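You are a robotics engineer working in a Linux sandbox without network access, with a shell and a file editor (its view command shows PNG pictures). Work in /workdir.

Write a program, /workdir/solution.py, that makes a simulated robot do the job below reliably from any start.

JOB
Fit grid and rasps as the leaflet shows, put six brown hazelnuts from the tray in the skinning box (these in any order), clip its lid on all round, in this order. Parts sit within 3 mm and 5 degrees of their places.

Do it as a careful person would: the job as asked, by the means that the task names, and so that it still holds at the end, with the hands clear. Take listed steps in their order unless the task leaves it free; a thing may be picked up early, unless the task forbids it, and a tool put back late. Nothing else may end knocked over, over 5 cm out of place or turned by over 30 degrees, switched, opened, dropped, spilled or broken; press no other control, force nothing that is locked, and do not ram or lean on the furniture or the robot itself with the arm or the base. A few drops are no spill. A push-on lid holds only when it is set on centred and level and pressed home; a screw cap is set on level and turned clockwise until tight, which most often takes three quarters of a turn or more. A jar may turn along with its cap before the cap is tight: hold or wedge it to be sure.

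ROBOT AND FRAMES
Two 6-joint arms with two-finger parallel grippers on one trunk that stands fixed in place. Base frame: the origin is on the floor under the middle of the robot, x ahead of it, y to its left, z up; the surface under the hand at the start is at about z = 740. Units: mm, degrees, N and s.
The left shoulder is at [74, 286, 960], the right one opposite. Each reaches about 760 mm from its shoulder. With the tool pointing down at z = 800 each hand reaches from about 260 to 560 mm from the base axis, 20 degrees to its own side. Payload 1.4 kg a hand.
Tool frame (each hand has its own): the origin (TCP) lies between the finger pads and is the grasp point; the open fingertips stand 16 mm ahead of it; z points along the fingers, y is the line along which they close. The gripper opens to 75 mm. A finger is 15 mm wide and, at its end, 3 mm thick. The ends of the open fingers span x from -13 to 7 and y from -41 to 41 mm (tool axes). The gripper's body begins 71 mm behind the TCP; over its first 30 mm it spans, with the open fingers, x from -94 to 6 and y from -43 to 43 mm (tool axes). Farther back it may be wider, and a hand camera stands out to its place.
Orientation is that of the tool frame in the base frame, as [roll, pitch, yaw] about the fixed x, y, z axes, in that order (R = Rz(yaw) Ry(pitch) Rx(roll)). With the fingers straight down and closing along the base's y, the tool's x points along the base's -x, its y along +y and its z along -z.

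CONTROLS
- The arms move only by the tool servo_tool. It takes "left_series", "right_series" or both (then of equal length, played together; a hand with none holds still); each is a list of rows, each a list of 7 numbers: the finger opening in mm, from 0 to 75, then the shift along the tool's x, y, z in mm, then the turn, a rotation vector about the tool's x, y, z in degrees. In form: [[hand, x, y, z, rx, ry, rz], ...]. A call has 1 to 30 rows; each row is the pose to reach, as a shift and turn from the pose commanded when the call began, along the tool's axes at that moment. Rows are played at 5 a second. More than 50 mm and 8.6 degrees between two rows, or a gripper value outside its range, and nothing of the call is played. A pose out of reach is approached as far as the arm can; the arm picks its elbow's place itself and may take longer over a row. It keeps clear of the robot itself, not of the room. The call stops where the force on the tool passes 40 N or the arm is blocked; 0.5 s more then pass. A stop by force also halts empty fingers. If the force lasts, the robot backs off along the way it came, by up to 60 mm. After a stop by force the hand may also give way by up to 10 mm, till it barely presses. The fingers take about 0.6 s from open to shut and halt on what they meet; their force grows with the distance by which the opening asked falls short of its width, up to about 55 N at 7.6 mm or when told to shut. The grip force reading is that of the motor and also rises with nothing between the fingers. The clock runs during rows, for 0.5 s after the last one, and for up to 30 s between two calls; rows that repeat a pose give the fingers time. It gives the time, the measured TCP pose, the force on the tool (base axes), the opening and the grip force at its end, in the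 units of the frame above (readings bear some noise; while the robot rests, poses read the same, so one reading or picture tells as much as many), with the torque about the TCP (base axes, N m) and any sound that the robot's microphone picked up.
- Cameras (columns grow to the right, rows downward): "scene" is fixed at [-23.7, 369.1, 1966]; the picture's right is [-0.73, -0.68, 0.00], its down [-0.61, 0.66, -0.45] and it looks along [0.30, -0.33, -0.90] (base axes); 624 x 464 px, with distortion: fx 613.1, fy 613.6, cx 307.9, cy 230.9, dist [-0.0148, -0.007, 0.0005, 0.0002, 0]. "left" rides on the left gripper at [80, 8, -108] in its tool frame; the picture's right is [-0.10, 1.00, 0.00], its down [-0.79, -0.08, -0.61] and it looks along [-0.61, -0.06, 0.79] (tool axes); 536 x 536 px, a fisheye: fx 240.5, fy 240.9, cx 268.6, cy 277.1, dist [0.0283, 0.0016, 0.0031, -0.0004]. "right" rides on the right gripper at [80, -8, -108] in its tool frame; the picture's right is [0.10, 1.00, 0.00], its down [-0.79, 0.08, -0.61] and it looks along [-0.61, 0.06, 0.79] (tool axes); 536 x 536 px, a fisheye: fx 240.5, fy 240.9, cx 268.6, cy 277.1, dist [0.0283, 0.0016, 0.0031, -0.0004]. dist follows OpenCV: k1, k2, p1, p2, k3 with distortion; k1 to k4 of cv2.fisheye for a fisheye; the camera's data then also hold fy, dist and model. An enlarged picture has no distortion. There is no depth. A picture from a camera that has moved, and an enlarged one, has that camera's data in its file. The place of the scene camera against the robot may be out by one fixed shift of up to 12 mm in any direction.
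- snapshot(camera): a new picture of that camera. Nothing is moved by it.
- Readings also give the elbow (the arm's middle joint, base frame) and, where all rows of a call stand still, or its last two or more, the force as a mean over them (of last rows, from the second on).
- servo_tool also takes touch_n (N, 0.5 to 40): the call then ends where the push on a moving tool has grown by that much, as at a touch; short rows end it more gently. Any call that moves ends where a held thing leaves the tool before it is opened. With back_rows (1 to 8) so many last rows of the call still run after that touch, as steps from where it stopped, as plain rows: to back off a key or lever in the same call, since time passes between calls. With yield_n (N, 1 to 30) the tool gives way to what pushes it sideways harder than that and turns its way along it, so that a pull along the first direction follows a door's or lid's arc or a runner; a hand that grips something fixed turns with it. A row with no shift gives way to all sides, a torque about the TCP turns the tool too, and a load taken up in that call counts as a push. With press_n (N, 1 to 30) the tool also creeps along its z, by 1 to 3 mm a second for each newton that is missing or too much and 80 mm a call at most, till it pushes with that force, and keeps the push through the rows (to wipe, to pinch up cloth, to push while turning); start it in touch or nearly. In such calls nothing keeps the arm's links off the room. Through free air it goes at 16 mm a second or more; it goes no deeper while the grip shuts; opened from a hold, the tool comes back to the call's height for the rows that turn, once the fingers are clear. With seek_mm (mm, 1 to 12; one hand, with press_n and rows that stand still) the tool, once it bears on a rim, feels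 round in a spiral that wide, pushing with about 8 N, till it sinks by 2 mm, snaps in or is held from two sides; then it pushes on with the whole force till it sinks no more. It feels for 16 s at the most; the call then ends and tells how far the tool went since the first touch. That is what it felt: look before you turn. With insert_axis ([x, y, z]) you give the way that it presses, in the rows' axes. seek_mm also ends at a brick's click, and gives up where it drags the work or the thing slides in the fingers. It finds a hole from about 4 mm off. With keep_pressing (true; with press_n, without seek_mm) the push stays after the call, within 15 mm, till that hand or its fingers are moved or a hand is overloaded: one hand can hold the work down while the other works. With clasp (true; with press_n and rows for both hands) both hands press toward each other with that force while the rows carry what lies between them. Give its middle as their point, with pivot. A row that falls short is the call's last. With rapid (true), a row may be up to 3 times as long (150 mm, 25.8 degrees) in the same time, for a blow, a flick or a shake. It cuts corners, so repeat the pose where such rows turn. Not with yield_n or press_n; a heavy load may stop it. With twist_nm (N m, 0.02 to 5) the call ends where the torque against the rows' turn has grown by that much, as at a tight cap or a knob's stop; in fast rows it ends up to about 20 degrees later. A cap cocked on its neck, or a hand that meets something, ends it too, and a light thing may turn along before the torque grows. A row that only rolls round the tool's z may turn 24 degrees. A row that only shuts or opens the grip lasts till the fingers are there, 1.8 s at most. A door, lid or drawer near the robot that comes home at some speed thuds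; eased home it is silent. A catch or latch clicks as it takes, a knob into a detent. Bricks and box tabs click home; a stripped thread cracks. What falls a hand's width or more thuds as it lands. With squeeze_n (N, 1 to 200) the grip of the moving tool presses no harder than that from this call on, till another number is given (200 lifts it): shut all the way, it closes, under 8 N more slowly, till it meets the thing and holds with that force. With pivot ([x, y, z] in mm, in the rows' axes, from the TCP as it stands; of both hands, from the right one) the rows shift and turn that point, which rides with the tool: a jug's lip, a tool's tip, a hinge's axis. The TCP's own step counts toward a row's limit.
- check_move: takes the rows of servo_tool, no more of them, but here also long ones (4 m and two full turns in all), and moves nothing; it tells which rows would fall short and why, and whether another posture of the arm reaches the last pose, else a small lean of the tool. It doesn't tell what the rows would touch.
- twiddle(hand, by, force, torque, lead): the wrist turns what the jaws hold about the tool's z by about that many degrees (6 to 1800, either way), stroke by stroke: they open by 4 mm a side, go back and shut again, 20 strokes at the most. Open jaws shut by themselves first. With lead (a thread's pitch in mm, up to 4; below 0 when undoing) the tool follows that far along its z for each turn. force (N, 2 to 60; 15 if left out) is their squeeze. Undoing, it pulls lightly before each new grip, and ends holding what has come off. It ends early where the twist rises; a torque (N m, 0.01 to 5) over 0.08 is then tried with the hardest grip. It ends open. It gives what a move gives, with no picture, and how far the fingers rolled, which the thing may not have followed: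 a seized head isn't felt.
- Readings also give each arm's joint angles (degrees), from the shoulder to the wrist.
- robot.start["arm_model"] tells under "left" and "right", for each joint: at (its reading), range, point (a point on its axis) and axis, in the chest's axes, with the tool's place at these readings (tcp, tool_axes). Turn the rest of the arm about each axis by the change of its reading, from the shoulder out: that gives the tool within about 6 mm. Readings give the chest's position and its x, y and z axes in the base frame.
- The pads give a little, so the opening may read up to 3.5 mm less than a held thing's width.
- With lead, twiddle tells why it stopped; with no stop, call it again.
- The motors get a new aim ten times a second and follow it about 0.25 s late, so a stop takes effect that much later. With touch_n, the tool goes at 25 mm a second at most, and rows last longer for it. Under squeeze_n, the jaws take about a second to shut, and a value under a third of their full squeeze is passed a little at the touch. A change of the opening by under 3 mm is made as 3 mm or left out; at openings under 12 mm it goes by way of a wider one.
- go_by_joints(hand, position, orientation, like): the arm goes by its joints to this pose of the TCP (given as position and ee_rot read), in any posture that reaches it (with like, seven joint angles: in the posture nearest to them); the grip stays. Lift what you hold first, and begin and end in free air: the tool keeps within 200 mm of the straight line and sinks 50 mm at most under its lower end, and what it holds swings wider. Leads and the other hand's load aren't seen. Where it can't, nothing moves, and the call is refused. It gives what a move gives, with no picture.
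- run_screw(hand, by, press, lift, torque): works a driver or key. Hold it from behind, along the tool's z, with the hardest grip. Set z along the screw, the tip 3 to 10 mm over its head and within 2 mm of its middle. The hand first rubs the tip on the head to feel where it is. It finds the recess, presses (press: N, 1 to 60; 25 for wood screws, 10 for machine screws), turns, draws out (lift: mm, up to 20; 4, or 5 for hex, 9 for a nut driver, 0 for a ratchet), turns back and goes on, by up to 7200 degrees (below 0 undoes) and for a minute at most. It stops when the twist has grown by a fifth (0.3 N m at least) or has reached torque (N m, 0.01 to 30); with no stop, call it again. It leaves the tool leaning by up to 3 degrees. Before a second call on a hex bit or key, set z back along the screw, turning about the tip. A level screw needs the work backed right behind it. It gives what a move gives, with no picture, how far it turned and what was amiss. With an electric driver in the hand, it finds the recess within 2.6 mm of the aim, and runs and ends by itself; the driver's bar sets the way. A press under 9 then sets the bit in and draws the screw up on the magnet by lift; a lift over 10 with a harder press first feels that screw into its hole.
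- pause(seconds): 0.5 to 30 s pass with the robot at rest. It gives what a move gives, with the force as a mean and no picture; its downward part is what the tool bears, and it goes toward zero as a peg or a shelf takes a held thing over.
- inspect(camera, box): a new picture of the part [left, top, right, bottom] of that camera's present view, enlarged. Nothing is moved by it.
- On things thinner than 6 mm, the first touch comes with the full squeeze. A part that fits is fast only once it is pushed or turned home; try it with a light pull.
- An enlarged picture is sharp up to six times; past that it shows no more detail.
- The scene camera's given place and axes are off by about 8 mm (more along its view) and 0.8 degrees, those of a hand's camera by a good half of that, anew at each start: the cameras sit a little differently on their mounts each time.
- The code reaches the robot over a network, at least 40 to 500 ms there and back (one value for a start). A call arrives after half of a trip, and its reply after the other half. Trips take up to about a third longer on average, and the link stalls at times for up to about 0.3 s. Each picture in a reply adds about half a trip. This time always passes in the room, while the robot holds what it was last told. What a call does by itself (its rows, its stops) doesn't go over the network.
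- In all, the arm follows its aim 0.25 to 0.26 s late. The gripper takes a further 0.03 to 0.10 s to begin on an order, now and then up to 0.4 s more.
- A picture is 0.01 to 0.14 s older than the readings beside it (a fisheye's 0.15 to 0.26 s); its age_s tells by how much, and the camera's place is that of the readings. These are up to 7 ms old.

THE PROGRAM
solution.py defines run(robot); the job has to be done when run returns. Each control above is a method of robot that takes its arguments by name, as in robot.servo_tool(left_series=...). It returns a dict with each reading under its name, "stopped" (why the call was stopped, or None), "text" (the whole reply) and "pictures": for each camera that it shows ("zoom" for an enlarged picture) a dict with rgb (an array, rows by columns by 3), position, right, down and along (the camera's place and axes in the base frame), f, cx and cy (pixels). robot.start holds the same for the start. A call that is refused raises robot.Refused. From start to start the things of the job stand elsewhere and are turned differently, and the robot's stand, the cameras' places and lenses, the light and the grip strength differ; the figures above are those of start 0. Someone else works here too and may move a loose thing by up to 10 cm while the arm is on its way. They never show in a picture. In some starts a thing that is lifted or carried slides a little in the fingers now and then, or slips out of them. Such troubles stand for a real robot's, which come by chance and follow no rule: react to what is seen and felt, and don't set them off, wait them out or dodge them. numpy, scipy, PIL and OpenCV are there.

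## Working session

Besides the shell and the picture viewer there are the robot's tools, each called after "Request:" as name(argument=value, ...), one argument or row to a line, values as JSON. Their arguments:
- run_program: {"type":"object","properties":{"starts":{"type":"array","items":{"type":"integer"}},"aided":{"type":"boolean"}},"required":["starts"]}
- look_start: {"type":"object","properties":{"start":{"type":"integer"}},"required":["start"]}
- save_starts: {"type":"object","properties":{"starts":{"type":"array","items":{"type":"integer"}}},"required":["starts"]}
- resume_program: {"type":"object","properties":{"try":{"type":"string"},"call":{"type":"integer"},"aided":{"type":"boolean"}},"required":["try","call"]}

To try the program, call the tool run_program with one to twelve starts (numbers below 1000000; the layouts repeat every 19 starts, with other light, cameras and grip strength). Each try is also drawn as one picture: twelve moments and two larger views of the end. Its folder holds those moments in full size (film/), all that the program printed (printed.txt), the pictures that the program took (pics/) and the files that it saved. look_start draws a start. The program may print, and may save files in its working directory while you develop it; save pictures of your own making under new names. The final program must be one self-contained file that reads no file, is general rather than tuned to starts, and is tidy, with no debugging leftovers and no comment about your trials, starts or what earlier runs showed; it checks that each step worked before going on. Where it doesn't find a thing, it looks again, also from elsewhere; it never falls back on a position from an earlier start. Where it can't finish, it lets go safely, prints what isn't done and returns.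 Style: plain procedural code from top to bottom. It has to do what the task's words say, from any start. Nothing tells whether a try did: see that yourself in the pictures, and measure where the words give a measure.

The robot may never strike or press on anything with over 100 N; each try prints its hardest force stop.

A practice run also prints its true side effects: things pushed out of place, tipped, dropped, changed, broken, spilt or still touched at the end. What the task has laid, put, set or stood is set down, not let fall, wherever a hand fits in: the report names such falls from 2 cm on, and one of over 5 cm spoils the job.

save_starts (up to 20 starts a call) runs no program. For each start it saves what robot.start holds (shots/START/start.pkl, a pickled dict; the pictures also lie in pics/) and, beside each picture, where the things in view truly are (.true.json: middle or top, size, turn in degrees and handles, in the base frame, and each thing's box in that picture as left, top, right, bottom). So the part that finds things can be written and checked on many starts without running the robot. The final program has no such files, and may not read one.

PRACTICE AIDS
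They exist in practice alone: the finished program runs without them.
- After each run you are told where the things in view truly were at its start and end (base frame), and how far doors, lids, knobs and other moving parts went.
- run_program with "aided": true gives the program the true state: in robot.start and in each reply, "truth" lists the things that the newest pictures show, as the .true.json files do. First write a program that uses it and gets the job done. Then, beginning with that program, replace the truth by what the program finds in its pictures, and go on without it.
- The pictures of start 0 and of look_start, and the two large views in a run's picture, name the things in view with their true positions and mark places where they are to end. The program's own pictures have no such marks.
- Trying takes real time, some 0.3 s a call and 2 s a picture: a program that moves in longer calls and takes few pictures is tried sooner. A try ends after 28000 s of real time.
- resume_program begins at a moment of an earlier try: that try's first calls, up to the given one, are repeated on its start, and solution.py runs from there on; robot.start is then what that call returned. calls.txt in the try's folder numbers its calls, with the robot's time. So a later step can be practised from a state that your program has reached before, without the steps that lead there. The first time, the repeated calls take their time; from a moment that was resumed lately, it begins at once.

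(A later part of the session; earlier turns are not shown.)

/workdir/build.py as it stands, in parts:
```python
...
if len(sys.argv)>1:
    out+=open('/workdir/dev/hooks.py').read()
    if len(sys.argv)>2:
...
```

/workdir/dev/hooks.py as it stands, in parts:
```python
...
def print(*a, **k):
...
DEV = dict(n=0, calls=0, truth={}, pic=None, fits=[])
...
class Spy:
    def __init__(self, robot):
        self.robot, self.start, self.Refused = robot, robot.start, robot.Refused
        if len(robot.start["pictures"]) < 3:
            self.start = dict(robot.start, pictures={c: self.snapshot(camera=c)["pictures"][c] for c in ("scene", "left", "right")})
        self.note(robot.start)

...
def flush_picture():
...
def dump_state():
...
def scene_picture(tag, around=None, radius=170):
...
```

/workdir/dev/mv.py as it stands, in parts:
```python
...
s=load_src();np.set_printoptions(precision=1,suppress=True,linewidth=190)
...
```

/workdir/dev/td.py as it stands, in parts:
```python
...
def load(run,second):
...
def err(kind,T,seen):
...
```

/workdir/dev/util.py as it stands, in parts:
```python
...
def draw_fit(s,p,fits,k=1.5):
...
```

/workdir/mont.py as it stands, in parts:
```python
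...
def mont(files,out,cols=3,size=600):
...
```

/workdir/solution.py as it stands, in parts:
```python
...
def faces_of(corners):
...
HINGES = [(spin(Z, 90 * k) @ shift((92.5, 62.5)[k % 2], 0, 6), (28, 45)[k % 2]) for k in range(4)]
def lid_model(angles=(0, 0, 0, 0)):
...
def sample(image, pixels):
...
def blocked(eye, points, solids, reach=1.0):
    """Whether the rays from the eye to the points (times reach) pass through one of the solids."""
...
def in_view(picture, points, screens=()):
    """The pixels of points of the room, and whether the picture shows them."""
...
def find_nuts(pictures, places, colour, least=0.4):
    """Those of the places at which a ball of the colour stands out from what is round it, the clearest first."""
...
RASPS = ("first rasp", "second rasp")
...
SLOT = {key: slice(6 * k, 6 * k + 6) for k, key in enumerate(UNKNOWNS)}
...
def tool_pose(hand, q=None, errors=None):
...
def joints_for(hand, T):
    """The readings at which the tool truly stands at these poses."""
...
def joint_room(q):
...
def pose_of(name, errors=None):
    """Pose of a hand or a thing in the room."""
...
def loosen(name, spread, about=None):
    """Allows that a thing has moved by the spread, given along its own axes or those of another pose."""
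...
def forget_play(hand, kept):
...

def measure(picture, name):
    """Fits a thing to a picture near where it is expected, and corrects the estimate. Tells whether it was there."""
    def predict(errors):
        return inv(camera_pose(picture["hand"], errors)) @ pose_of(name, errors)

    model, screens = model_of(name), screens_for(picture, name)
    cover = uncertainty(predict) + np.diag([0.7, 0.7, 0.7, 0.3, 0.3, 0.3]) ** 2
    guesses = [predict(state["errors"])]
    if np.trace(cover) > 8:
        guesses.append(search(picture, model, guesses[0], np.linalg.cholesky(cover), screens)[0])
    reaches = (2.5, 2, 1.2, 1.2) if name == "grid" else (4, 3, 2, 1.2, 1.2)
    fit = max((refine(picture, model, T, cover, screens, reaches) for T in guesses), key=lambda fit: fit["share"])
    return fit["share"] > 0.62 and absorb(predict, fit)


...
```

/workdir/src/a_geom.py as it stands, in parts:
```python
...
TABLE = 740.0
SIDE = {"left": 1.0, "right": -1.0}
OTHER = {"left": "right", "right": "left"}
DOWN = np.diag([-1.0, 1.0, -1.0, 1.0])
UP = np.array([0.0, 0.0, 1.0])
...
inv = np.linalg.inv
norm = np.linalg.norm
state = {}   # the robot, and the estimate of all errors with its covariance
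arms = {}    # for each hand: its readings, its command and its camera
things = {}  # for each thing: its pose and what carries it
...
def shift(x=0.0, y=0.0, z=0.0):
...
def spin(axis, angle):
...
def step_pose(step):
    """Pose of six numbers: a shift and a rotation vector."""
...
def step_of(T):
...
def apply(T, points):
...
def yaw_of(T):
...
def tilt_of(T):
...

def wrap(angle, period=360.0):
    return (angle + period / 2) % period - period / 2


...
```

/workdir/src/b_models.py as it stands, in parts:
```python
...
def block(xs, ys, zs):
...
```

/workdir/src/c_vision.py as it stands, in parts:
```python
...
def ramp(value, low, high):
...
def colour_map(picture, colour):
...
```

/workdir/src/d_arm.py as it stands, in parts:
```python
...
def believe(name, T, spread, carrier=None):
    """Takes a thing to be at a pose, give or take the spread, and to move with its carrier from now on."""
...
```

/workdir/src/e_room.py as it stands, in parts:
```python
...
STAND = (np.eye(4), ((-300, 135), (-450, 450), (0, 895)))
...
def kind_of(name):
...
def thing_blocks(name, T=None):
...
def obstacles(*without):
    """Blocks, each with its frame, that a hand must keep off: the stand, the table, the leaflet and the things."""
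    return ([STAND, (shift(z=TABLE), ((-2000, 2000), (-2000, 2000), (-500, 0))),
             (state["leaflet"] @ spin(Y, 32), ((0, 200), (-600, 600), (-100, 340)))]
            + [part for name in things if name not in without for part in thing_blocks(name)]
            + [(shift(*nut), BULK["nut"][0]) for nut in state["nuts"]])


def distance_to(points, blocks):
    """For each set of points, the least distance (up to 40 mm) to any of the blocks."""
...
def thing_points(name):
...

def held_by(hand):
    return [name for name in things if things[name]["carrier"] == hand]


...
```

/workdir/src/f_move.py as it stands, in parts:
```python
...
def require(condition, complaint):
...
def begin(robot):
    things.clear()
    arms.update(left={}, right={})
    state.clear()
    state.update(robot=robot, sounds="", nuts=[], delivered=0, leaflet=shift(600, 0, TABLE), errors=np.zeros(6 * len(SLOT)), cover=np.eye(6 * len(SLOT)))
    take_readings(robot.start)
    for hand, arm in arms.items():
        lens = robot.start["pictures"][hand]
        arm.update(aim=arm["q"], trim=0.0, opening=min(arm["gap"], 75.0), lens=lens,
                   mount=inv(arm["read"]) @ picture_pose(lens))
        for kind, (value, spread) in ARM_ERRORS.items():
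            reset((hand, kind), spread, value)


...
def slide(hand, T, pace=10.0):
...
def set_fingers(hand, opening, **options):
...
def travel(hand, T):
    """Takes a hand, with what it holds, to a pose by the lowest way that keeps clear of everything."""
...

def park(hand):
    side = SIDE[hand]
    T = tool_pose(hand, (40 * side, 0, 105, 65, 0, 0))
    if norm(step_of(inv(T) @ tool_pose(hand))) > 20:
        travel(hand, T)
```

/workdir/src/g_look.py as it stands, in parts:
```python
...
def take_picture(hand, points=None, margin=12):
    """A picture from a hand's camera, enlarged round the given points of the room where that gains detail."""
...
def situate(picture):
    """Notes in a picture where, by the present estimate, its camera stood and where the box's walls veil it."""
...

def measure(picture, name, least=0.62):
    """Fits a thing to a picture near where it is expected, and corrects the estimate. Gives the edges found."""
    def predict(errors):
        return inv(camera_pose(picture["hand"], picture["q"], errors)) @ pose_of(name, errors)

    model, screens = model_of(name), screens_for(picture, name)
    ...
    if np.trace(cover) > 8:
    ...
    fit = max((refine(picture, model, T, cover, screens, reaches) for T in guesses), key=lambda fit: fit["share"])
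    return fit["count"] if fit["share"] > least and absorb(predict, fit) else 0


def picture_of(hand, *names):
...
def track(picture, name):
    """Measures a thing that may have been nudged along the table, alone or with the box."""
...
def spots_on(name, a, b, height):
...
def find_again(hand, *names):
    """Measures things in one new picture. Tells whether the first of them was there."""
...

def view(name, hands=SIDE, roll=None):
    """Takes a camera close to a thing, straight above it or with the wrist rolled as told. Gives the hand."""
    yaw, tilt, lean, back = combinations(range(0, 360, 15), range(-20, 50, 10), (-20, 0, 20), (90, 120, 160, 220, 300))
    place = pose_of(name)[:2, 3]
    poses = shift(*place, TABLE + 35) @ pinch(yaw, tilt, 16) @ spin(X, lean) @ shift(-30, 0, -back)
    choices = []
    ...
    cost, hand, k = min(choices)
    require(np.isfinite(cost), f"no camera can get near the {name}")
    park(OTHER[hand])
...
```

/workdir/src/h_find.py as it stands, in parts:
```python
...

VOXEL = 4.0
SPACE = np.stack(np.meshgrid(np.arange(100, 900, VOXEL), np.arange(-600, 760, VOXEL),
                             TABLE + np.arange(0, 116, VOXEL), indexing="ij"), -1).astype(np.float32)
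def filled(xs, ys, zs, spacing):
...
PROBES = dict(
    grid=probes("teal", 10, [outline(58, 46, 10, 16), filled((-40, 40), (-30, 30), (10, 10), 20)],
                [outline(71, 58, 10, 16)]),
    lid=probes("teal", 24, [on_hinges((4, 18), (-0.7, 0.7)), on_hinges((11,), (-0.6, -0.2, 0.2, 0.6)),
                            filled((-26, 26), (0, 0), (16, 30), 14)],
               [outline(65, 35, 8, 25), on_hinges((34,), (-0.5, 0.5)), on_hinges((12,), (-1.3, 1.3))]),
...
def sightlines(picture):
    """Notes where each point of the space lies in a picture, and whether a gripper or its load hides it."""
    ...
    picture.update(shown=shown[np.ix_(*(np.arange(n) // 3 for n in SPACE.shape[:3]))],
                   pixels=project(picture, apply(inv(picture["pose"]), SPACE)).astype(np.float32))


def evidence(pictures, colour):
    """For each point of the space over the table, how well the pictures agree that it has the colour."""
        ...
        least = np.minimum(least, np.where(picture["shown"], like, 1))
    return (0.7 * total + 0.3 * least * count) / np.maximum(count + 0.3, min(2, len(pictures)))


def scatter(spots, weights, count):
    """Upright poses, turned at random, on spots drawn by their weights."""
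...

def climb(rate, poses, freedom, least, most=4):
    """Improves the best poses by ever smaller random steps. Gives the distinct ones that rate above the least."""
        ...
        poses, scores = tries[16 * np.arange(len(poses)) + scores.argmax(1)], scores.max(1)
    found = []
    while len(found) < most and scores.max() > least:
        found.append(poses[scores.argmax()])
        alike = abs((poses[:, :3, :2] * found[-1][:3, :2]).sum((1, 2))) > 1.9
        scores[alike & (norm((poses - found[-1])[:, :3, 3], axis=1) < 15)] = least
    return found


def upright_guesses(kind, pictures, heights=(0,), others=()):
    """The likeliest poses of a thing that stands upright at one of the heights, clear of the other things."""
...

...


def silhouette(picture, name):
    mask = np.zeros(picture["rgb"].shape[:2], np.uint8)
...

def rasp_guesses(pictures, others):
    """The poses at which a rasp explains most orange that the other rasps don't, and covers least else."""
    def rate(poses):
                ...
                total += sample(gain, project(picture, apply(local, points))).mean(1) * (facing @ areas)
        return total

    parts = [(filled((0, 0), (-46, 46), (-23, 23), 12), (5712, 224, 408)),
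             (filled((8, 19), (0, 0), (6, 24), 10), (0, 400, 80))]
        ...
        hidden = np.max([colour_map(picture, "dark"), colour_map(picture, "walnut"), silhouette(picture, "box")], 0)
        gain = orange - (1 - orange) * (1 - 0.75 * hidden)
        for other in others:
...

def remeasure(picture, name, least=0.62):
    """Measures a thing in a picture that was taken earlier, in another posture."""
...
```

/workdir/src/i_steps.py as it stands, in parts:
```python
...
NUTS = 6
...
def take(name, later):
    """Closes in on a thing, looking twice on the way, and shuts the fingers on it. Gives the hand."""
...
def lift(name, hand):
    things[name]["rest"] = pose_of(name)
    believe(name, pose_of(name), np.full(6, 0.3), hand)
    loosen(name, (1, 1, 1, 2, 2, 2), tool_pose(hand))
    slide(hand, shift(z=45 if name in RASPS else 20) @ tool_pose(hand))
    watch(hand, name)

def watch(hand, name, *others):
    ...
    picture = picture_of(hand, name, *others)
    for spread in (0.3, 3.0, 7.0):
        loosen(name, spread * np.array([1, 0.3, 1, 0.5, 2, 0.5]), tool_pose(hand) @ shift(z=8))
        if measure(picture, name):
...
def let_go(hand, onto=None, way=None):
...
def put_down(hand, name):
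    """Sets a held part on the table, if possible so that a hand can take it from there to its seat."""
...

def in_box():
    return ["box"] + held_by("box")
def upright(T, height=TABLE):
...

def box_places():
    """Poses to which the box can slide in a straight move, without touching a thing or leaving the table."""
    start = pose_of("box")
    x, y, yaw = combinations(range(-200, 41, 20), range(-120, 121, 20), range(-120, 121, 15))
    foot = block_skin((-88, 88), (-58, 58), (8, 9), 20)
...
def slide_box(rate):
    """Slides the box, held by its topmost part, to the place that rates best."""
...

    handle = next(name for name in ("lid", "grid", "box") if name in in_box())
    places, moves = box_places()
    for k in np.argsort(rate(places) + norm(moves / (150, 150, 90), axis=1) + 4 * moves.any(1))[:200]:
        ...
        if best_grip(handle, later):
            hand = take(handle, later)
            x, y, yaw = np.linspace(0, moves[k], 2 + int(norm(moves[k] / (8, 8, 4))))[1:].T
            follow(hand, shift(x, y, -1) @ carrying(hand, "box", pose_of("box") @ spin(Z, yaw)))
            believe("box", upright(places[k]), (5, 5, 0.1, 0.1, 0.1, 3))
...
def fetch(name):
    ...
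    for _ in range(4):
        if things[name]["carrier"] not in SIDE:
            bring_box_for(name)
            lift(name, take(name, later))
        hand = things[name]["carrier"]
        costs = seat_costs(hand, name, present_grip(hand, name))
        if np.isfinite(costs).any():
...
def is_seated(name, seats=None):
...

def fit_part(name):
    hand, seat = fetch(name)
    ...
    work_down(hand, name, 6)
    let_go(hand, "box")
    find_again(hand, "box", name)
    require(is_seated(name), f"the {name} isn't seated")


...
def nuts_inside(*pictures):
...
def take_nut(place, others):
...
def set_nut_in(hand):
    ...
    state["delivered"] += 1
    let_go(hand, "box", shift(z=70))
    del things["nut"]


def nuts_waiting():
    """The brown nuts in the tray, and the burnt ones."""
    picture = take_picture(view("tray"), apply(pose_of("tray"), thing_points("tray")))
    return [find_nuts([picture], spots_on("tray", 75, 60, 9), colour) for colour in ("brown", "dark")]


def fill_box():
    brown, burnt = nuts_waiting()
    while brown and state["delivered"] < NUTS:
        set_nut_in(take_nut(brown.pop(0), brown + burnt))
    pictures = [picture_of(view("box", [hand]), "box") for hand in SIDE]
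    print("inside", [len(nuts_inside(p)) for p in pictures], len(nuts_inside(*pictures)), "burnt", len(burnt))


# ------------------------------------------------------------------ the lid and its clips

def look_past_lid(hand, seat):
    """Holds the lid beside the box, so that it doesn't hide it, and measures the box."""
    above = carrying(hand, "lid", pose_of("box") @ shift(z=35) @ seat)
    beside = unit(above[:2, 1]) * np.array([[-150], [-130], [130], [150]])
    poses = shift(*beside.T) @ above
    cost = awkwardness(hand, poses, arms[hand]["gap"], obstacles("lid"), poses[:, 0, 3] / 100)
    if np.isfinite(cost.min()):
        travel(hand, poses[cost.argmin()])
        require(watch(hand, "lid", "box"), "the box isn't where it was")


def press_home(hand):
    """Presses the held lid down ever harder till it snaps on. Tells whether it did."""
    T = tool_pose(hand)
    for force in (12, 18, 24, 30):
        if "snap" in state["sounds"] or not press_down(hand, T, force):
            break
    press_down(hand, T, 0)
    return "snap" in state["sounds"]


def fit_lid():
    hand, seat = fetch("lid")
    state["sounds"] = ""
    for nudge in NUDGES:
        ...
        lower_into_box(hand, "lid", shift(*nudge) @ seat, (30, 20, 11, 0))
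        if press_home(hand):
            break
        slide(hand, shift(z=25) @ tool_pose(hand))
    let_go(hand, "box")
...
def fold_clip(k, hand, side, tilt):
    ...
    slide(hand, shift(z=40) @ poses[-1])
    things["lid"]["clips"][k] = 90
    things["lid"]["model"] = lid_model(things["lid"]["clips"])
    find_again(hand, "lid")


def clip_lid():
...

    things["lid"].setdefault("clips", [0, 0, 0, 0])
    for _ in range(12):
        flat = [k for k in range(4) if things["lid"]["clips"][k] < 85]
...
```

```bash
cd /workdir/dev; cat > td3.py <<'EOF'
from td import *
for run in sys.argv[1:]:
    P,seen=load(run,1);t0=time.time()
    for n in s.RASPS:del s.things[n]
    for p in P:
        for n in ('grid','lid','box'): s.remeasure(p,n)
    for p in P:s.sightlines(p)
    for n in s.RASPS:
        G=s.rasp_guesses(P,s.things.keys()&s.RASPS);s.believe(n,G[0],np.ones(6))
        print(run,' | '.join(err('rasp',T,seen) for T in G[::4]),flush=True)
EOF
export OMP_NUM_THREADS=1 OPENBLAS_NUM_THREADS=1; (python3 td3.py 013_start0 015_start{7,5,9} > /tmp/f1 2>&1 & python3 td3.py 014_start16 016_start{1,8} > /tmp/f2 2>&1; wait); cat /tmp/f1 /tmp/f2
```

```text
013_start0 10/20/-10 a-113 t57:0 | 10/19/-11 a73 t121:0 | 9/23/-14 a97 t119:0
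013_start0 -0/-4/3 a2 t6:0 | 0/-4/2 a4 t3:0 | -2/-1/0 a-2 t6:0
015_start7 -1/-1/1 a-1 t7:0 | -3/1/3 a-1 t8:0
015_start7 1/1/-1 a1 t8:0 | -0/-4/-5 a1 t11:0 | 1/-2/-7 a1 t25:0
015_start5 -4/-4/-4 a3 t9:0 | -3/5/-1 a-176 t41:0 | -1/-5/-4 a1 t4:0
015_start5 -1/-5/-5 a1 t0:0 | -1/-4/-4 a1 t8:0
015_start9 -2/-2/5 a2 t3:0 | -4/-1/8 a4 t3:0 | 2/-1/-3 a3 t15:0
015_start9 -0/-2/2 a-1 t5:0 | -0/-1/1 a1 t8:0
014_start16 0/-2/-3 a-1 t5:0 | 2/-3/-5 a-3 t5:0
014_start16 -2/-3/2 a-1 t5:0 | -2/-3/2 a-0 t5:0
016_start1 -3/17/-6 a-119 t55:0 | 6/4/-12 a-1 t55:0 | -1/1/-3 a3 t16:0
016_start1 0/-0/-4 a-0 t4:0 | -0/-0/-4 a-2 t7:0 | 2/-4/-1 a3 t2:0
016_start8 -2/-1/5 a1 t6:0 | -2/-1/6 a2 t7:0 | 2/-3/-3 a-1 t6:0
016_start8 2/-2/-2 a-0 t7:0 | 1/-1/-2 a1 t6:0
```

```bash
cd /workdir; python3 - <<'EOF'
p='src/h_find.py';t=open(p).read()
t=t.replace('''        return total

    parts''','''        lowest = apply(poses, block((0,), (-51, 51), (-28, 28)))[..., 2].min(1) - TABLE
        resting = ramp(lowest, -14, 0) * (0.7 + 0.3 * ramp(lowest, 25, 9))
        return total * resting * (0.8 + 0.2 * ramp(tilt_of(poses), 30, 0))

    parts''')
t=t.replace('(1 - orange) * (1 - 0.75 * hidden)','(1 - orange) ** 2 * (1.6 - 1.1 * hidden)')
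open(p,'w').write(t)
EOF
cd dev; sed -i 's/for n in s.RASPS:$/for n in (s.RASPS*2)[:3]:/; s/s.things.keys()&s.RASPS)/(s.things.keys()\&s.RASPS)-{n})/' td3.py
export OMP_NUM_THREADS=1 OPENBLAS_NUM_THREADS=1; (python3 td3.py 013_start0 015_start{7,5,9} > /tmp/f1 2>&1 & python3 td3.py 014_start16 016_start{1,8} > /tmp/f2 2>&1; wait); cat /tmp/f1 /tmp/f2
```

```text
013_start0 -2/-2/3 a1 t4:0 | -3/-1/2 a2 t2:0
013_start0 -2/-2/2 a2 t1:0
013_start0 -0/-2/2 a1 t4:0
015_start7 -1/-1/0 a-1 t4:0
015_start7 1/-0/1 a2 t3:0
015_start7 -1/-1/0 a-0 t5:0
015_start5 0/-5/-5 a1 t2:0 | -6/-2/-0 a3 t5:0
015_start5 -4/-4/0 a5 t2:0 | -6/7/3 a-174 t44:0 | -7/8/3 a-176 t37:0
015_start5 -1/-4/-4 a-2 t1:0
015_start9 0/-4/3 a3 t2:0 | 2/-4/-3 a2 t3:0
015_start9 -2/-3/1 a-0 t2:0 | -3/-2/1 a-1 t6:0
015_start9 -0/-2/1 a1 t1:0
014_start16 -2/1/1 a0 t1:0 | -1/-3/2 a1 t2:0
014_start16 -2/-3/1 a-1 t2:0
014_start16 -1/0/0 a-0 t1:0
016_start1 -1/-3/3 a3 t2:0 | 1/-2/-1 a1 t0:0
016_start1 -1/-1/0 a1 t1:0
016_start1 -0/-2/2 a1 t1:0
016_start8 -2/-3/4 a2 t1:0 | 1/-3/-2 a0 t1:0
016_start8 1/-3/-1 a-0 t1:0
016_start8 -2/-2/4 a1 t2:0
```

```bash
cd /workdir; python3 - <<'EOF'
p='src/h_find.py';t=open(p).read()
t=t.replace('''    return (0.7 * total + 0.3 * least * count) / np.maximum(count + 0.3, min(2, len(pictures)))
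''','''    doubt = np.maximum(0.3, min(2, len(pictures)) - count)
    return (0.7 * total + 0.3 * least * count + 0.5 * doubt * (colour == "pale")) / (count + doubt)
''')
a=t.index('def upright_guesses');b=t.index('def silhouette')
t=t[:a]+'''def guesses(kind, pictures, heights=(0,), freedom=FLAT):
    """The likeliest poses of a thing that stands at one of the heights, clear of the large things on the table."""
    def rate(poses):
        cells = np.rint((apply(poses, probe["points"]) - SPACE[0, 0, 0]) / VOXEL).astype(int)
        cells = np.ravel_multi_index(np.moveaxis(cells, -1, 0), volume.shape, "clip")
        scores = volume.ravel()[cells] @ probe["weights"]
        for place in taken:
            scores *= norm((poses - place)[:, :3, 3] * (1, 1, 8), axis=1) > 90
        if kind == "leaflet":
            away = (poses - pose_of("box"))[:, :3, 3]
            scores *= (poses[:, 0, 0] > 0.8) & ((away * poses[:, :3, 0]).sum(1) > 45) & (norm(away, axis=1) < 380)
        return scores

    probe = PROBES[kind]
    taken = [pose_of(name) for name in ("grid", "lid", "box", "tray")
             if name != kind and name in things and not things[name]["carrier"]]
    volume = evidence(pictures, probe["colour"])
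    poses = [scatter(SPACE[:, :, 0] + height * UP, volume[:, :, round((height + probe["height"]) / VOXEL)], 60000)
             for height in heights]
    return climb(rate, np.concatenate(poses), freedom, 0.15, 8 if kind == "tray" else 4)


'''+t[b:]
t=t.replace('def climb(rate, poses, freedom, least, most=4):','def climb(rate, poses, freedom, least, most):')
t=t.replace('VOXEL = 4.0\n','FLAT = np.array([1, 1, 0.02, 0.02, 0.02, 0.8])\nFREE = np.ones(6)\nVOXEL = 4.0\n')
t=t.replace('''    found = []
    for T in climb(rate, poses, np.ones(6), 800, 3):
        flips = T @ step_pose(np.c_[np.zeros((4, 3)), 180 * np.eye(4, 3)])
        found += list(flips[np.argsort(-rate(flips))] @ shift(z=-28))
    return found
''','''    found = climb(rate, poses, FREE, 800, 3)
    if found:
        flips = np.array(found)[:, None] @ step_pose(np.c_[np.zeros((4, 3)), 180 * np.eye(4, 3)])
        found = climb(rate, np.repeat(flips.reshape(-1, 4, 4), 5, 0), 0.4 * FREE, 800, 4)
    return [T @ shift(z=-28) for T in found]
''')
t=t.replace('''        alike = abs((poses[:, :3, :2] * found[-1][:3, :2]).sum((1, 2))) > 1.9
        scores[alike & (norm((poses - found[-1])[:, :3, 3], axis=1) < 15)] = least
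''','''        alike = (poses[:, :3, :2] * found[-1][:3, :2]).sum((1, 2))
        near = norm((poses - found[-1])[:, :3, 3], axis=1) < 15
        scores[near & ((abs(alike) if symmetric else alike) > 1.9)] = least
''').replace('def climb(rate, poses, freedom, least, most):','def climb(rate, poses, freedom, least, most, symmetric=False):').replace('8 if kind == "tray" else 4)','8 if kind == "tray" else 4, True)')
t=t[:t.index('def remeasure')]+'''def remeasure(picture, name):
    """Measures a thing in a picture that was taken earlier, in another posture."""
    forget_play(picture["hand"], 0)
    count = measure(situate(picture), name)
    forget_play(picture["hand"], 0)
    return count


def settle_on(name, pictures, poses, spread, witness=None):
    """Believes the pose at which most edges of a thing, or of what rides on it, are found. Tells whether any are."""
    def estimate():
        return {key: state[key].copy() for key in ("errors", "cover")}, {key: dict(things[key]) for key in things}

    def restore(errors, beliefs):
        state.update({key: errors[key].copy() for key in errors})
        things.clear()
        things.update({key: dict(beliefs[key]) for key in beliefs})

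    results = [(25, estimate())]
    for T in poses:
        believe(name, T, spread)
        nearest = sorted(pictures, key=lambda picture: norm((picture["pose"] - T)[:3, 3]))[:5]
        count = sum(remeasure(picture, witness or name) for picture in nearest)
        results.append((count * 0.97 ** len(results), estimate()))
        restore(*results[0][1])
    best = max(results, key=lambda result: result[0])
    restore(*best[1])
    return best is not results[0]


def survey_pictures():
    """Pictures of the whole table from three places with each hand; each survey takes them from other places."""
    pictures, random = [], np.random.default_rng(state["surveys"])
    for hand in SIDE:
        park(OTHER[hand])
        if not held_by(hand):
            arms[hand]["opening"] = 75.0
        for k in range(len(LOOKOUTS)):
            travel(hand, shift(*random.uniform(-20, 30, 2) * (state["surveys"] > 0)) @ lookout(hand, k))
            pictures.append(take_picture(hand))
    state["surveys"] += 1
    return [sightlines(picture) for picture in pictures]


def align_cameras(pictures):
    """Makes the first pictures agree with each other, by the grid and the lid that stand out in each of them."""
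    for name in ("grid", "lid"):
        for picture in pictures:
            if settle_on(name, [picture], guesses(name, [picture])[:1], (30, 30, 0.2, 0.1, 0.1, 6)):
                break
        for other in pictures:
            if name in things and other is not picture:
                remeasure(other, name)
        for picture in pictures:
            sightlines(picture)


def as_before(name, poses):
    """The pose that a thing had, and new poses turned the way round that is nearest to it."""
    if name not in things:
        return poses
    before = pose_of(name)
    return [before] + [T @ spin(Z, 180 * (T[:3, 0] @ before[:3, 0] < 0)) for T in poses]


def lay_in_box(name):
    """Lets a part ride with the box if it lies over it."""
    if np.all(abs(apply(inv(pose_of("box")) @ pose_of(name), (0, 0, 20))[:2]) < (85, 55)):
        believe(name, pose_of(name), FREE, "box")


def find_box(pictures):
    witness = "lid" if "lid" in in_box() else "box"
    poses = guesses("box", pictures) + (guesses("lid", pictures, (65,)) if witness == "lid" else [])
    poses = [upright(T) for T in as_before("box", poses)]
    found = settle_on("box", pictures, poses, 5 * FLAT, witness)
    if witness == "lid" and not found:
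        del things["lid"]
    require(found, "the box isn't found")


def find_flat_part(name, pictures):
    if not settle_on(name, pictures, as_before(name, guesses(name, pictures)), 5 * FLAT):
        require(settle_on(name, pictures, guesses(name, pictures, (8, 28, 48, 68), FREE), 4 * FREE),
                f"the {name} isn't found")
    lay_in_box(name)


def find_surroundings(pictures):
    """Finds the tray, by the nuts in it, and the rack and the leaflet, which the hands have to keep off."""
    def nuts_in(T):
        spots = apply(T, filled((-75, 75), (-60, 60), (9, 9), 3))
        return sum(len(find_nuts(pictures, spots, colour)) for colour in ("brown", "dark"))

    trays = [T for T in guesses("tray", pictures) if nuts_in(T) > 1]
    found = settle_on("tray", pictures, trays[:2] or as_before("tray", []), 5 * FLAT)
    for T in guesses("rack", pictures)[:1]:
        believe("rack", upright(T), FLAT)
    for T in guesses("leaflet", pictures)[:1]:
        state["leaflet"] = upright(T)
    require(found or "tray" in things, "the tray isn't found")


def find_rasps(pictures):
    """Finds the loose rasps, each in turn with the other set aside, first from afar and then from close by."""
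    def guess(name):
        poses = rasp_guesses(pictures, (things.keys() & RASPS) - {name})
        require(poses, f"the {name} isn't found")
        believe(name, poses[0], 4 * FREE)
        return poses

    loose = [name for name in RASPS if not carrier_of(name)]
    for name in loose:
        things.pop(name, None)
    for name in loose + loose[:-1]:
        guess(name)
    if state["calibrated"]:
        for name, roll in itertools.product(loose, (None, 50)):
            hand = view(pose_of(name), free_hands(), roll)
            pictures = pictures + [sightlines(take_picture(hand))]
        for name in loose:
            require(settle_on(name, pictures, guess(name), 3 * FREE), f"the {name} isn't found")
            lay_in_box(name)


def check_box():
    """Looks into the box from above, forgets the parts that aren't where they were put, and gives the picture."""
    picture = picture_of(view(pose_of("box"), free_hands()), "box")
    require(track(picture, "box"), "the box isn't where it was")
    for name in held_by("box"):
        believe(name, pose_of(name), 2 * FREE, "box")
        if not measure(situate(picture), name):
            del things[name]
    return picture


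def survey():
    """Looks over the whole table and finds every thing that no hand holds."""
    pictures = survey_pictures()
    if "box" not in things:
        align_cameras(pictures)
    find_box(pictures)
    find_surroundings(pictures)
    if held_by("box") and "lid" not in in_box():
        pictures.append(sightlines(check_box()))
    for name in ("grid", "lid"):
        if not carrier_of(name):
            find_flat_part(name, pictures)
    find_rasps([sightlines(picture) for picture in pictures])
    if "table" not in state:
        points = np.vstack([apply(pose_of(name), thing_points(name)) for name in things])
        state["table"] = ConvexHull(points[:, :2]).equations


def calibrate():
    """Learns each arm's errors from close looks at the grid and the box with the wrist rolled both ways."""
    for hand in SIDE:
        arms[hand]["opening"] = 16
        seen = [measure(picture_of(view(pose_of(name), [hand], roll), name), name) > 0
                for name, roll in (("grid", 0), ("box", -60), ("box", 60), ("grid", 30))]
        require(find_camera(hand) + sum(seen) > 3, f"the {hand} camera doesn't find the things from close by")
    state["calibrated"] = True
    del state["table"]
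    survey()
'''
t=t.replace('''SPACE)).astype(np.float32))
''','''SPACE)).astype(np.float32))
    return picture
''')
open(p,'w').write(t)

p='src/g_look.py';t=open(p).read()
t=t.replace('def measure(picture, name, least=0.62):','def measure(picture, name):').replace('fit["share"] > least','fit["share"] > 0.62')
t=t.replace('''def view(name, hands=SIDE, roll=None):
    """Takes a camera close to a thing, straight above it or with the wrist rolled as told. Gives the hand."""''','''def view(T, hands=SIDE, roll=None):
    """Takes a camera close to a pose, straight above it or with the wrist rolled as told. Gives the hand."""''')
t=t.replace('''    place = pose_of(name)[:2, 3]
''','''    place = T[:2, 3]
''').replace('f"no camera can get near the {name}"','"no camera can get near enough"')
open(p,'w').write(t)

p='src/e_room.py';t=open(p).read()
t=t.replace('''def held_by(hand):
    return [name for name in things if things[name]["carrier"] == hand]
''','''def carrier_of(name):
    return things[name]["carrier"] if name in things else None


def held_by(carrier):
    return [name for name in things if carrier_of(name) == carrier]


def in_box():
    return ["box"] + held_by("box")


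def free_hands():
    return [hand for hand in SIDE if not held_by(hand)]
''')
open(p,'w').write(t)

p='src/a_geom.py';t=open(p).read()
t=t.replace('''def wrap(''','''def upright(T):
    return shift(*T[:2, 3], TABLE) @ spin(Z, yaw_of(T))


def wrap(''')
open(p,'w').write(t)

p='src/f_move.py';t=open(p).read()
t=t.replace('''    state.update(robot=robot, sounds="", nuts=[], delivered=0, leaflet=shift(600, 0, TABLE), errors=np.zeros(6 * len(SLOT)), cover=np.eye(6 * len(SLOT)))
''','''    state.update(robot=robot, errors=np.zeros(6 * len(SLOT)), cover=np.eye(6 * len(SLOT)), sounds="", nuts=[],
                 surveys=0, calibrated=False, delivered=0, filled=False, snapped=False)
''')
t=t[:t.index('def park')]+'''LOOKOUTS = ((330, 200, 990, 0), (430, 90, 985, 22), (460, 330, 995, 14))


def lookout(hand, k):
    x, y, z, tilt = LOOKOUTS[k]
    return shift(x, y * SIDE[hand], z) @ spin(Y, -tilt) @ DOWN


def park(hand):
    """Takes a hand out of the other's way; with a load it stays over the table."""
    T = lookout(hand, 0) if held_by(hand) else tool_pose(hand, (40 * SIDE[hand], 0, 105, 65, 0, 0))
    if norm(step_of(inv(T) @ tool_pose(hand))) > 20:
        travel(hand, T)
'''
open(p,'w').write(t)
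p='src/e_room.py';t=open(p).read()
t=t.replace('''    return ([STAND, (shift(z=TABLE), ((-2000, 2000), (-2000, 2000), (-500, 0))),
             (state["leaflet"] @ spin(Y, 32), ((0, 200), (-600, 600), (-100, 340)))]
''','''    leaflet = [(state["leaflet"] @ spin(Y, 32), ((0, 200), (-600, 600), (-100, 340)))] if "leaflet" in state else []
    return ([STAND, (shift(z=TABLE), ((-2000, 2000), (-2000, 2000), (-500, 0)))] + leaflet
''')
open(p,'w').write(t)

p='src/i_steps.py';t=open(p).read()
a=t.index('def in_box():');b=t.index('def box_places')
t=t[:a]+t[b:]
t=t.replace('range(-200, 41, 20), range(-120, 121, 20)','range(-200, 201, 20), range(-120, 121, 20)')
t=t.replace('''    slide(hand, shift(z=45 if name in RASPS else 20) @ tool_pose(hand))
    watch''','''    slide(hand, shift(z=height) @ tool_pose(hand))
    watch''').replace('''    things[name]["rest"] = pose_of(name)
''','''    things[name]["rest"] = pose_of(name)
    height = 80 if name in in_box() else 45 if name in RASPS else 20
''')
t=t.replace('''    for spread in (0.3, 3.0, 7.0):
        loosen(name, spread * np.array([1, 0.3, 1, 0.5, 2, 0.5]), tool_pose(hand) @ shift(z=8))''','''    for spread in (0.3, 3.0, 7.0, 12.0):
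        loosen(name, spread * np.array([1, 0.3, 1, 0.5, 2, 0.5]), tool_pose(hand) @ shift(z=8))''')
t=t.replace('''    handle = next(name for name in ("lid", "grid", "box") if name in in_box())
''','''    handle = next((name for name in ("lid", "grid") if is_fitted(name)), "box")
''')
t=t.replace('''            hand = take(handle, later)
''','''            hand = take(handle, later)
            state.setdefault("home", pose_of("box"))
''')
t=t.replace('''        if things[name]["carrier"] not in SIDE:
            bring''','''        if carrier_of(name) not in SIDE:
            bring''').replace('''        hand = things[name]["carrier"]
''','''        hand = carrier_of(name)
''')
t=t.replace('''def fit_part(name):''','''def is_fitted(name):
    return name in in_box() and is_seated(name)


def fit_part(name):''')
t=t.replace('''    find_again(hand, "box", name)
    require(is_seated(name), f"the {name} isn't seated")
''','''    check_box()
    require(is_fitted(name), f"the {name} isn't seated")
''')
t=t.replace('''    let_go(hand, "box", shift(z=70))
    del things["nut"]
''','''    del things["nut"]
    let_go(hand, way=shift(z=70))
''')
a=t.index('def nuts_waiting');b=t.index('# ------------------------------------------------------------------ the lid and')
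t=t[:a]+'''def nuts_waiting():
    """The brown nuts in the tray, and the burnt ones."""
    picture = picture_of(view(pose_of("tray")), "tray")
    require(track(picture, "tray"), "the tray isn't where it was")
    return [find_nuts([situate(picture)], spots_on("tray", 75, 60, 9), colour) for colour in ("brown", "dark")]


def stray_nuts():
    """A brown nut that has rolled onto the table, as a list of none or one."""
    pictures = survey_pictures()
    glow = evidence(pictures, "reddish")[:, :, 2]
    glow = cv2.GaussianBlur(glow, (0, 0), 0.8) - cv2.GaussianBlur(glow, (0, 0), 4)
    places, blocks = SPACE[:, :, 2], thing_blocks("box") + thing_blocks("rack" if "rack" in things else "box")
    glow[distance_to(places[:, :, None], blocks) < 4] = 0
    for _ in range(4):
        place = places.reshape(-1, 3)[glow.argmax()]
        glow[norm(places - place, axis=2) < 25] = 0
        if norm(place[:2] - pose_of("box")[:2, 3]) < 450:
            believe("nut", shift(*place), FREE)
            found = find_again(view(pose_of("nut")), "nut")
            place = pose_of("nut")[:3, 3]
            del things["nut"]
            if found:
                return [place]
    return []


def count_nuts():
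    """The number of brown nuts seen in the box, from more sides where some seem to be missing."""
    counts = [len(nuts_inside(check_box()))]
    for roll in (-60, 0, 60):
        if max(counts) < NUTS:
            picture = picture_of(view(pose_of("box"), SIDE, roll), "box")
            counts.append(track(picture, "box") and len(nuts_inside(situate(picture))))
    return max(counts)


def fill_box():
    if carrier_of("nut"):
        set_nut_in(carrier_of("nut"))
    brown, burnt = nuts_waiting()
    if not brown or state["delivered"] >= NUTS:
        count = count_nuts()
        brown = [] if count >= NUTS else brown or stray_nuts()
        state["filled"] = not brown and max(count, state["delivered"]) >= NUTS
        require(brown or state["filled"], "a brown nut isn't found")
        state["delivered"] = min(state["delivered"], NUTS - len(brown[:1]))
    while brown and state["delivered"] < NUTS:
        set_nut_in(take_nut(brown.pop(0), brown + burnt))


'''+t[b:]
t=t.replace('''        if press_home(hand):
            break
''','''        state["snapped"] = press_home(hand)
        if state["snapped"]:
            break
''').replace('''    let_go(hand, "box")
    find_again(hand, "lid")
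    require(is_seated("lid"), "the lid isn't seated")
''','''    require(state["snapped"], "the lid doesn't snap on")
    believe("box", upright(pose_of("lid") @ inv(seat)), FLAT)
    believe("lid", pose_of("box") @ seat, 0.3 * FREE, "box")
    things["lid"]["clips"] = [0, 0, 0, 0]
    let_go(hand)
    require(find_again(hand, "lid"), "the lid isn't seen on the box")
''')
t=t.replace('''    things["lid"]["clips"][k] = 90
    things["lid"]["model"] = lid_model(things["lid"]["clips"])
    find_again(hand, "lid")
''','''    set_clip(k, 90)
    picture = picture_of(view(pose_of("lid") @ HINGES[k][0], [hand]), "lid")
    track(picture, "lid")
    if sticks_out(situate(picture), k):
        set_clip(k, 0)


def set_clip(k, angle):
    things["lid"]["clips"][k] = angle
    things["lid"]["model"] = lid_model(things["lid"]["clips"])


def sticks_out(picture, k):
    """Whether a picture shows a clip standing off from the box."""
    hinge, half = HINGES[k]
    body = faces_of(apply(inv(picture["pose"]) @ pose_of("lid"), block((-96, 96), (-66, 66), (-65, 11))))
    for angle in (0, 25, 50, 68):
        points = apply(pose_of("lid") @ hinge @ spin(Y, angle), filled((15, 23), (14 - half, half - 14), (1, 1), 4))
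        pixels, shown = in_view(picture, points)
        shown &= ~blocked(np.zeros(3), apply(inv(picture["pose"]), points), [body], 9.0)
        if shown.sum() > 5 and sample(colour_map(picture, "teal"), pixels[shown]).mean() > 0.6:
            return True
    return False
''')
t=t.replace('''    things["lid"].setdefault("clips", [0, 0, 0, 0])
''','')
open(p,'w').write(t)

open('src/j_run.py','w').write('''

# ------------------------------------------------------------------ the job

def put_box_back():
    """Slides the closed box back to where it stood, as near as a hand can."""
    def rate(places):
        return norm(step_of(inv(state["home"]) @ places) / (10, 10, 10, 6, 6, 6), axis=-1) ** 2

    for _ in range(2):
        if rate(pose_of("box")) > 12:
            slide_box(rate)
    del state["home"]


def back_off(hand, keep):
    """Takes a hand up into free air after a mishap. It keeps what it still holds, or else sets it down."""
    arm = arms[hand]
    for name in held_by(hand):
        if arm["gap"] < arm["width"] / 2:
            del things[name]
    if not held_by(hand) and arm["opening"] < arm["gap"] + 1:
        slide(hand, tool_pose(hand))
        set_fingers(hand, min(75.0, arm["gap"] + 8))
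    height = TABLE + 150 - tool_pose(hand)[2, 3]
    for T in (shift(z=height) @ tool_pose(hand), tool_pose(hand) @ shift(z=-50)):
        if height > 0 and joint_room(joints_for(hand, T)) > 0:
            slide(hand, T)
            break
    if held_by(hand) and not keep:
        put_down(hand, *held_by(hand))


def steps_left():
    """What is still to be done, in order: each step's wording, its function and its arguments."""
    closed = state["snapped"] and is_fitted("lid")
    steps = [(state["calibrated"], "measure the arms", calibrate),
             *[(is_fitted(name), f"fit the {name}", fit_part, name) for name in ("grid", *RASPS)],
             (state["filled"], "put the nuts in", fill_box),
             (closed, "press the lid on", fit_lid),
             (closed and min(things["lid"]["clips"]) > 0, "close the clips", clip_lid),
             ("home" not in state, "slide the box back", put_box_back)]
    return [step for done, *step in steps if not done]


def run(robot):
    begin(robot)
    for hand in SIDE:
        find_camera(hand)
    troubles = []
    while len(troubles) < 12:
        try:
            for hand in SIDE:
                back_off(hand, keep=len(troubles) < 2 or troubles[-1] != troubles[-2])
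            if "nut" in things and not carrier_of("nut"):
                del things["nut"]
            survey()
            while steps_left():
                require(things.keys() >= {"grid", "lid", *RASPS}, "a part isn't where it was put")
                _, step, *arguments = steps_left()[0]
                step(*arguments)
            break
        except (RuntimeError, robot.Refused) as trouble:
            troubles.append(str(trouble))
            print("Trying again:", trouble)
    for hand in SIDE:
        try:
            back_off(hand, keep=False)
            park(hand)
        except (RuntimeError, robot.Refused) as trouble:
            print(f"The {hand} hand stays where it is:", trouble)
    for wording, *_ in steps_left():
        print("Not done:", wording)
''')

open('dev/u.py','w').write('''

def _wrap(name):
    f = globals()[name]

    def g(*a, **k):
        import traceback
        print("   >>", DEV["calls"], name, *[x for x in a if isinstance(x, str)])
        try:
            return f(*a, **k)
        except Exception as e:
            print("   !!", DEV["calls"], repr(e), [x.name for x in traceback.extract_tb(e.__traceback__) if x.name != "g"])
            raise
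        finally:
            if name == "survey":
                print("   found", *[f"{n} {step_of(pose_of(n)).round()};" for n in things], step_of(state.get("leaflet", np.eye(4))).round())
            if name not in ("slide_box", "put_down", "stray_nuts"):
                pickle.dump(dump_state(), open(f"ck_{DEV['calls']:03d}.pkl", "wb"))
    globals()[name] = g


for _n in "survey calibrate fit_part fill_box fit_lid clip_lid put_box_back slide_box put_down stray_nuts".split():
    _wrap(_n)
_run, _begin2, _find_camera = run, begin, find_camera


def run(robot):
    import traceback
    global begin, find_camera
    if "CK" in globals():
        restore(robot, CK)
        if "lid" in things and "clips" in things["lid"]:
            things["lid"]["model"] = lid_model(things["lid"]["clips"])
        begin = lambda robot: None
        find_camera = lambda h: True
    try:
        _run(robot)
    except Exception:
        print(traceback.format_exc()[-700:])
    if "box" in things:
        scene_picture("end")
    flush_picture()
''')
p='dev/hooks.py';t=open(p).read()
t=t.replace('''        self.robot, self.start, self.Refused''','''        self.robot, self.start, self.Refused''')
open(p,'w').write(t)
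EOF
python3 build.py u; python3 -m pyflakes solution.py 2>/dev/null | head; wc -l solution.py
```

```text
2052 solution.py
```

```bash
cd /workdir/dev; cat > td2.py <<'EOF'
from td import *
for run in sys.argv[1:]:
    P,seen=load(run,0);s.things.clear();t0=time.time()
    s.state.update(calibrated=False);s.state.pop('table',0);s.state.pop('leaflet',0)
    s.survey_pictures=lambda:[s.sightlines(p) for p in P]
    try:s.survey()
    except RuntimeError as e:print(e)
    print(run,'%.0f'%(time.time()-t0),' | '.join(n[:4]+' '+err(s.kind_of(n),s.pose_of(n),seen) for n in s.things),'| leaf',err('leaflet',s.state['leaflet'],seen),flush=True)
EOF
export OMP_NUM_THREADS=1 OPENBLAS_NUM_THREADS=1; (python3 td2.py 013_start0 015_start{7,5,9,1} > /tmp/f1 2>&1 & python3 td2.py 014_start16 016_start{3,4,8,11,18} > /tmp/f2 2>&1; wait); cat /tmp/f1 /tmp/f2
```

```text
013_start0 19 grid -6/4 a0 | lid -4/2 a-0 | box -5/0 a-0 | tray -7/-3 a0 | rack -21/-6 a-1 | firs -6/-2/2 a2 t3:0 | seco -7/-2/1 a2 t0:0 | leaf -3/-3 a-1
015_start7 17 grid 7/1 a0 | lid 8/1 a0 | box 8/-1 a-0 | tray 8/-4 a-0 | rack 1/-8 a-3 | firs 8/-4/1 a-1 t5:0 | seco 8/1/2 a1 t6:0 | leaf 7/-1 a1
015_start5 22 grid 19/-7 a-0 | lid 21/-4 a-1 | box 21/-13 a-0 | tray 17/-13 a-0 | rack 7/-11 a4 | firs 16/-16/7 a-1 t8:0 | seco 15/-16/6 a1 t4:0 | leaf 25/-12 a-5
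015_start9 23 grid 5/-14 a-2 | lid -3/9 a-1 | box 7/-20 a-2 | tray -1/-17 a-2 | rack -5/-17 a2 | firs 5/-23/-1 a1 t0:0 | seco 3/-24/3 a-3 t3:0 | leaf 6/-19 a-5
015_start1 19 grid 1/-2 a-1 | lid 3/-3 a-0 | box 1/-5 a-0 | tray -3/-4 a-1 | rack -5/-4 a3 | firs -2/-6/3 a1 t2:0 | seco -3/-6/2 a-0 t1:0 | leaf -1/-0 a1
014_start16 20 grid 25/-4 a-3 | lid 43/-8 a-1 | box 36/-21 a-3 | tray 17/-12 a-2 | rack 16/-26 a0 | firs 20/-25/5 a-1 t5:0 | seco 5/-10/13 a178 t7:0 | leaf 34/-36 a-2
016_start3 20 grid -10/1 a-0 | lid -9/1 a0 | box -7/-9 a1 | tray -8/-13 a0 | rack -11/-11 a1 | firs -9/-9/2 a-0 t0:0 | seco -9/-2/19 a-1 t105:56 | leaf ?[ 701. -110.]
016_start4 22 grid 4/-6 a-0 | lid 3/-4 a0 | box 12/-13 a-1 | tray 5/-10 a-0 | rack 4/-13 a5 | firs 9/-11/0 a-0 t0:0 | seco 4/-12/2 a-1 t2:0 | leaf ?[690. -65.]
016_start8 19 grid 3/-12 a0 | lid 5/-13 a0 | box 4/-13 a-0 | tray 376/588 a-5 | rack 15/-47 a-89 | firs 1/-16/5 a2 t1:0 | seco 4/-17/-0 a1 t1:0 | leaf 7/2 a2
016_start11 21 grid 3/12 a0 | lid 2/15 a1 | box 6/15 a1 | tray 3/-1 a-1 | rack 3/16 a-4 | firs 12/7/-4 a0 t2:0 | seco 13/5/-21 a-139 t95:94 | leaf ?[687.  90.]
the tray isn't found
016_start18 11 grid 34/-19 a-2 | lid 42/-26 a-4 | box -146/-225 a-5 | rack 18/-37 a-3 | leaf ?[732. -93.]
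```

```bash
cd /workdir/dev; cat > td4.py <<'EOF'
from td import *
R=s.refine;F=[];M=s.measure;ims=[]
def refine(*a,**k):
    f=R(*a,**k);F.append(f);return f
def measure(p,n,*a):
    F.clear();c=M(p,n,*a);f=max(F,key=lambda f:f['share']);i=[k for k in range(6) if P[k] is p][0]
    print(f"{n[0]}{i}:{f['share']:.2f}/{f['count']}"+(f"s{f['surprise']:.0f}" if 'surprise' in f else ''),end=' ');p.setdefault('fits',[]).append(f);return c
s.refine=refine;s.measure=measure
for run in sys.argv[1:]:
    P,seen=load(run,0);s.things.clear();print(run,end=' ')
    s.align_cameras([s.sightlines(p) for p in P]);print('=>',*[err(n,s.pose_of(n),seen) for n in s.things],flush=True)
    ims+=[draw_fit(s,p,p.get('fits',[]),1) for p in P]
mont(ims[:6],'../v/a.png',3,536)
EOF
rm ../v/*; python3 td4.py 016_start18 014_start16 015_start9 016_start3
```

```text
016_start18 g0:0.95/203s14 g1:0.92/218s17 g2:0.96/146s49 g3:0.94/197s8 g4:0.95/232s69 g5:0.99/136s5 l0:1.00/98s82 l1:1.00/98s67 l2:1.00/98s56 l3:0.98/96s32 l0:1.00/98s108 l1:1.00/98s80 l2:0.20/20 l4:1.00/84s25 l5:0.95/40s6 => 39/-20 a-3 48/-24 a-4
014_start16 g0:0.95/228s9 g1:1.00/79s30 g2:0.00/0 g3:0.96/200s18 g4:0.00/0 g5:0.00/0 l0:1.00/93s93 l1:1.00/80s59 l2:1.00/98s65 l3:0.90/78s3 l0:1.00/93s95 l1:1.00/80s64 l2:1.00/98s99 l4:1.00/36s4 l5:0.00/0 => 30/-7 a-4 48/-11 a-4
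015_start9 g0:0.97/202s3 g1:0.88/110s8 g2:0.00/0 g3:0.95/227s2 g4:0.98/183s3 g5:0.99/94s1 l0:0.94/85s68 l1:0.98/96s52 l2:1.00/91s36 l0:0.93/84s53 l1:0.97/95s55 l3:0.02/2 l4:1.00/74s71 l5:0.00/0 => 6/-14 a-2 -1/11 a-1
016_start3 g0:0.95/210s5 g1:0.83/198s14 g2:1.00/183s20 g3:0.98/207s34 g4:0.97/229s63 g5:0.99/188s13 l0:1.00/93s25 l1:1.00/98s24 l2:1.00/98s14 l3:1.00/98s49 l4:1.00/98s97 l5:0.99/83s42 => -12/-3 a1 -10/4 a-0
```

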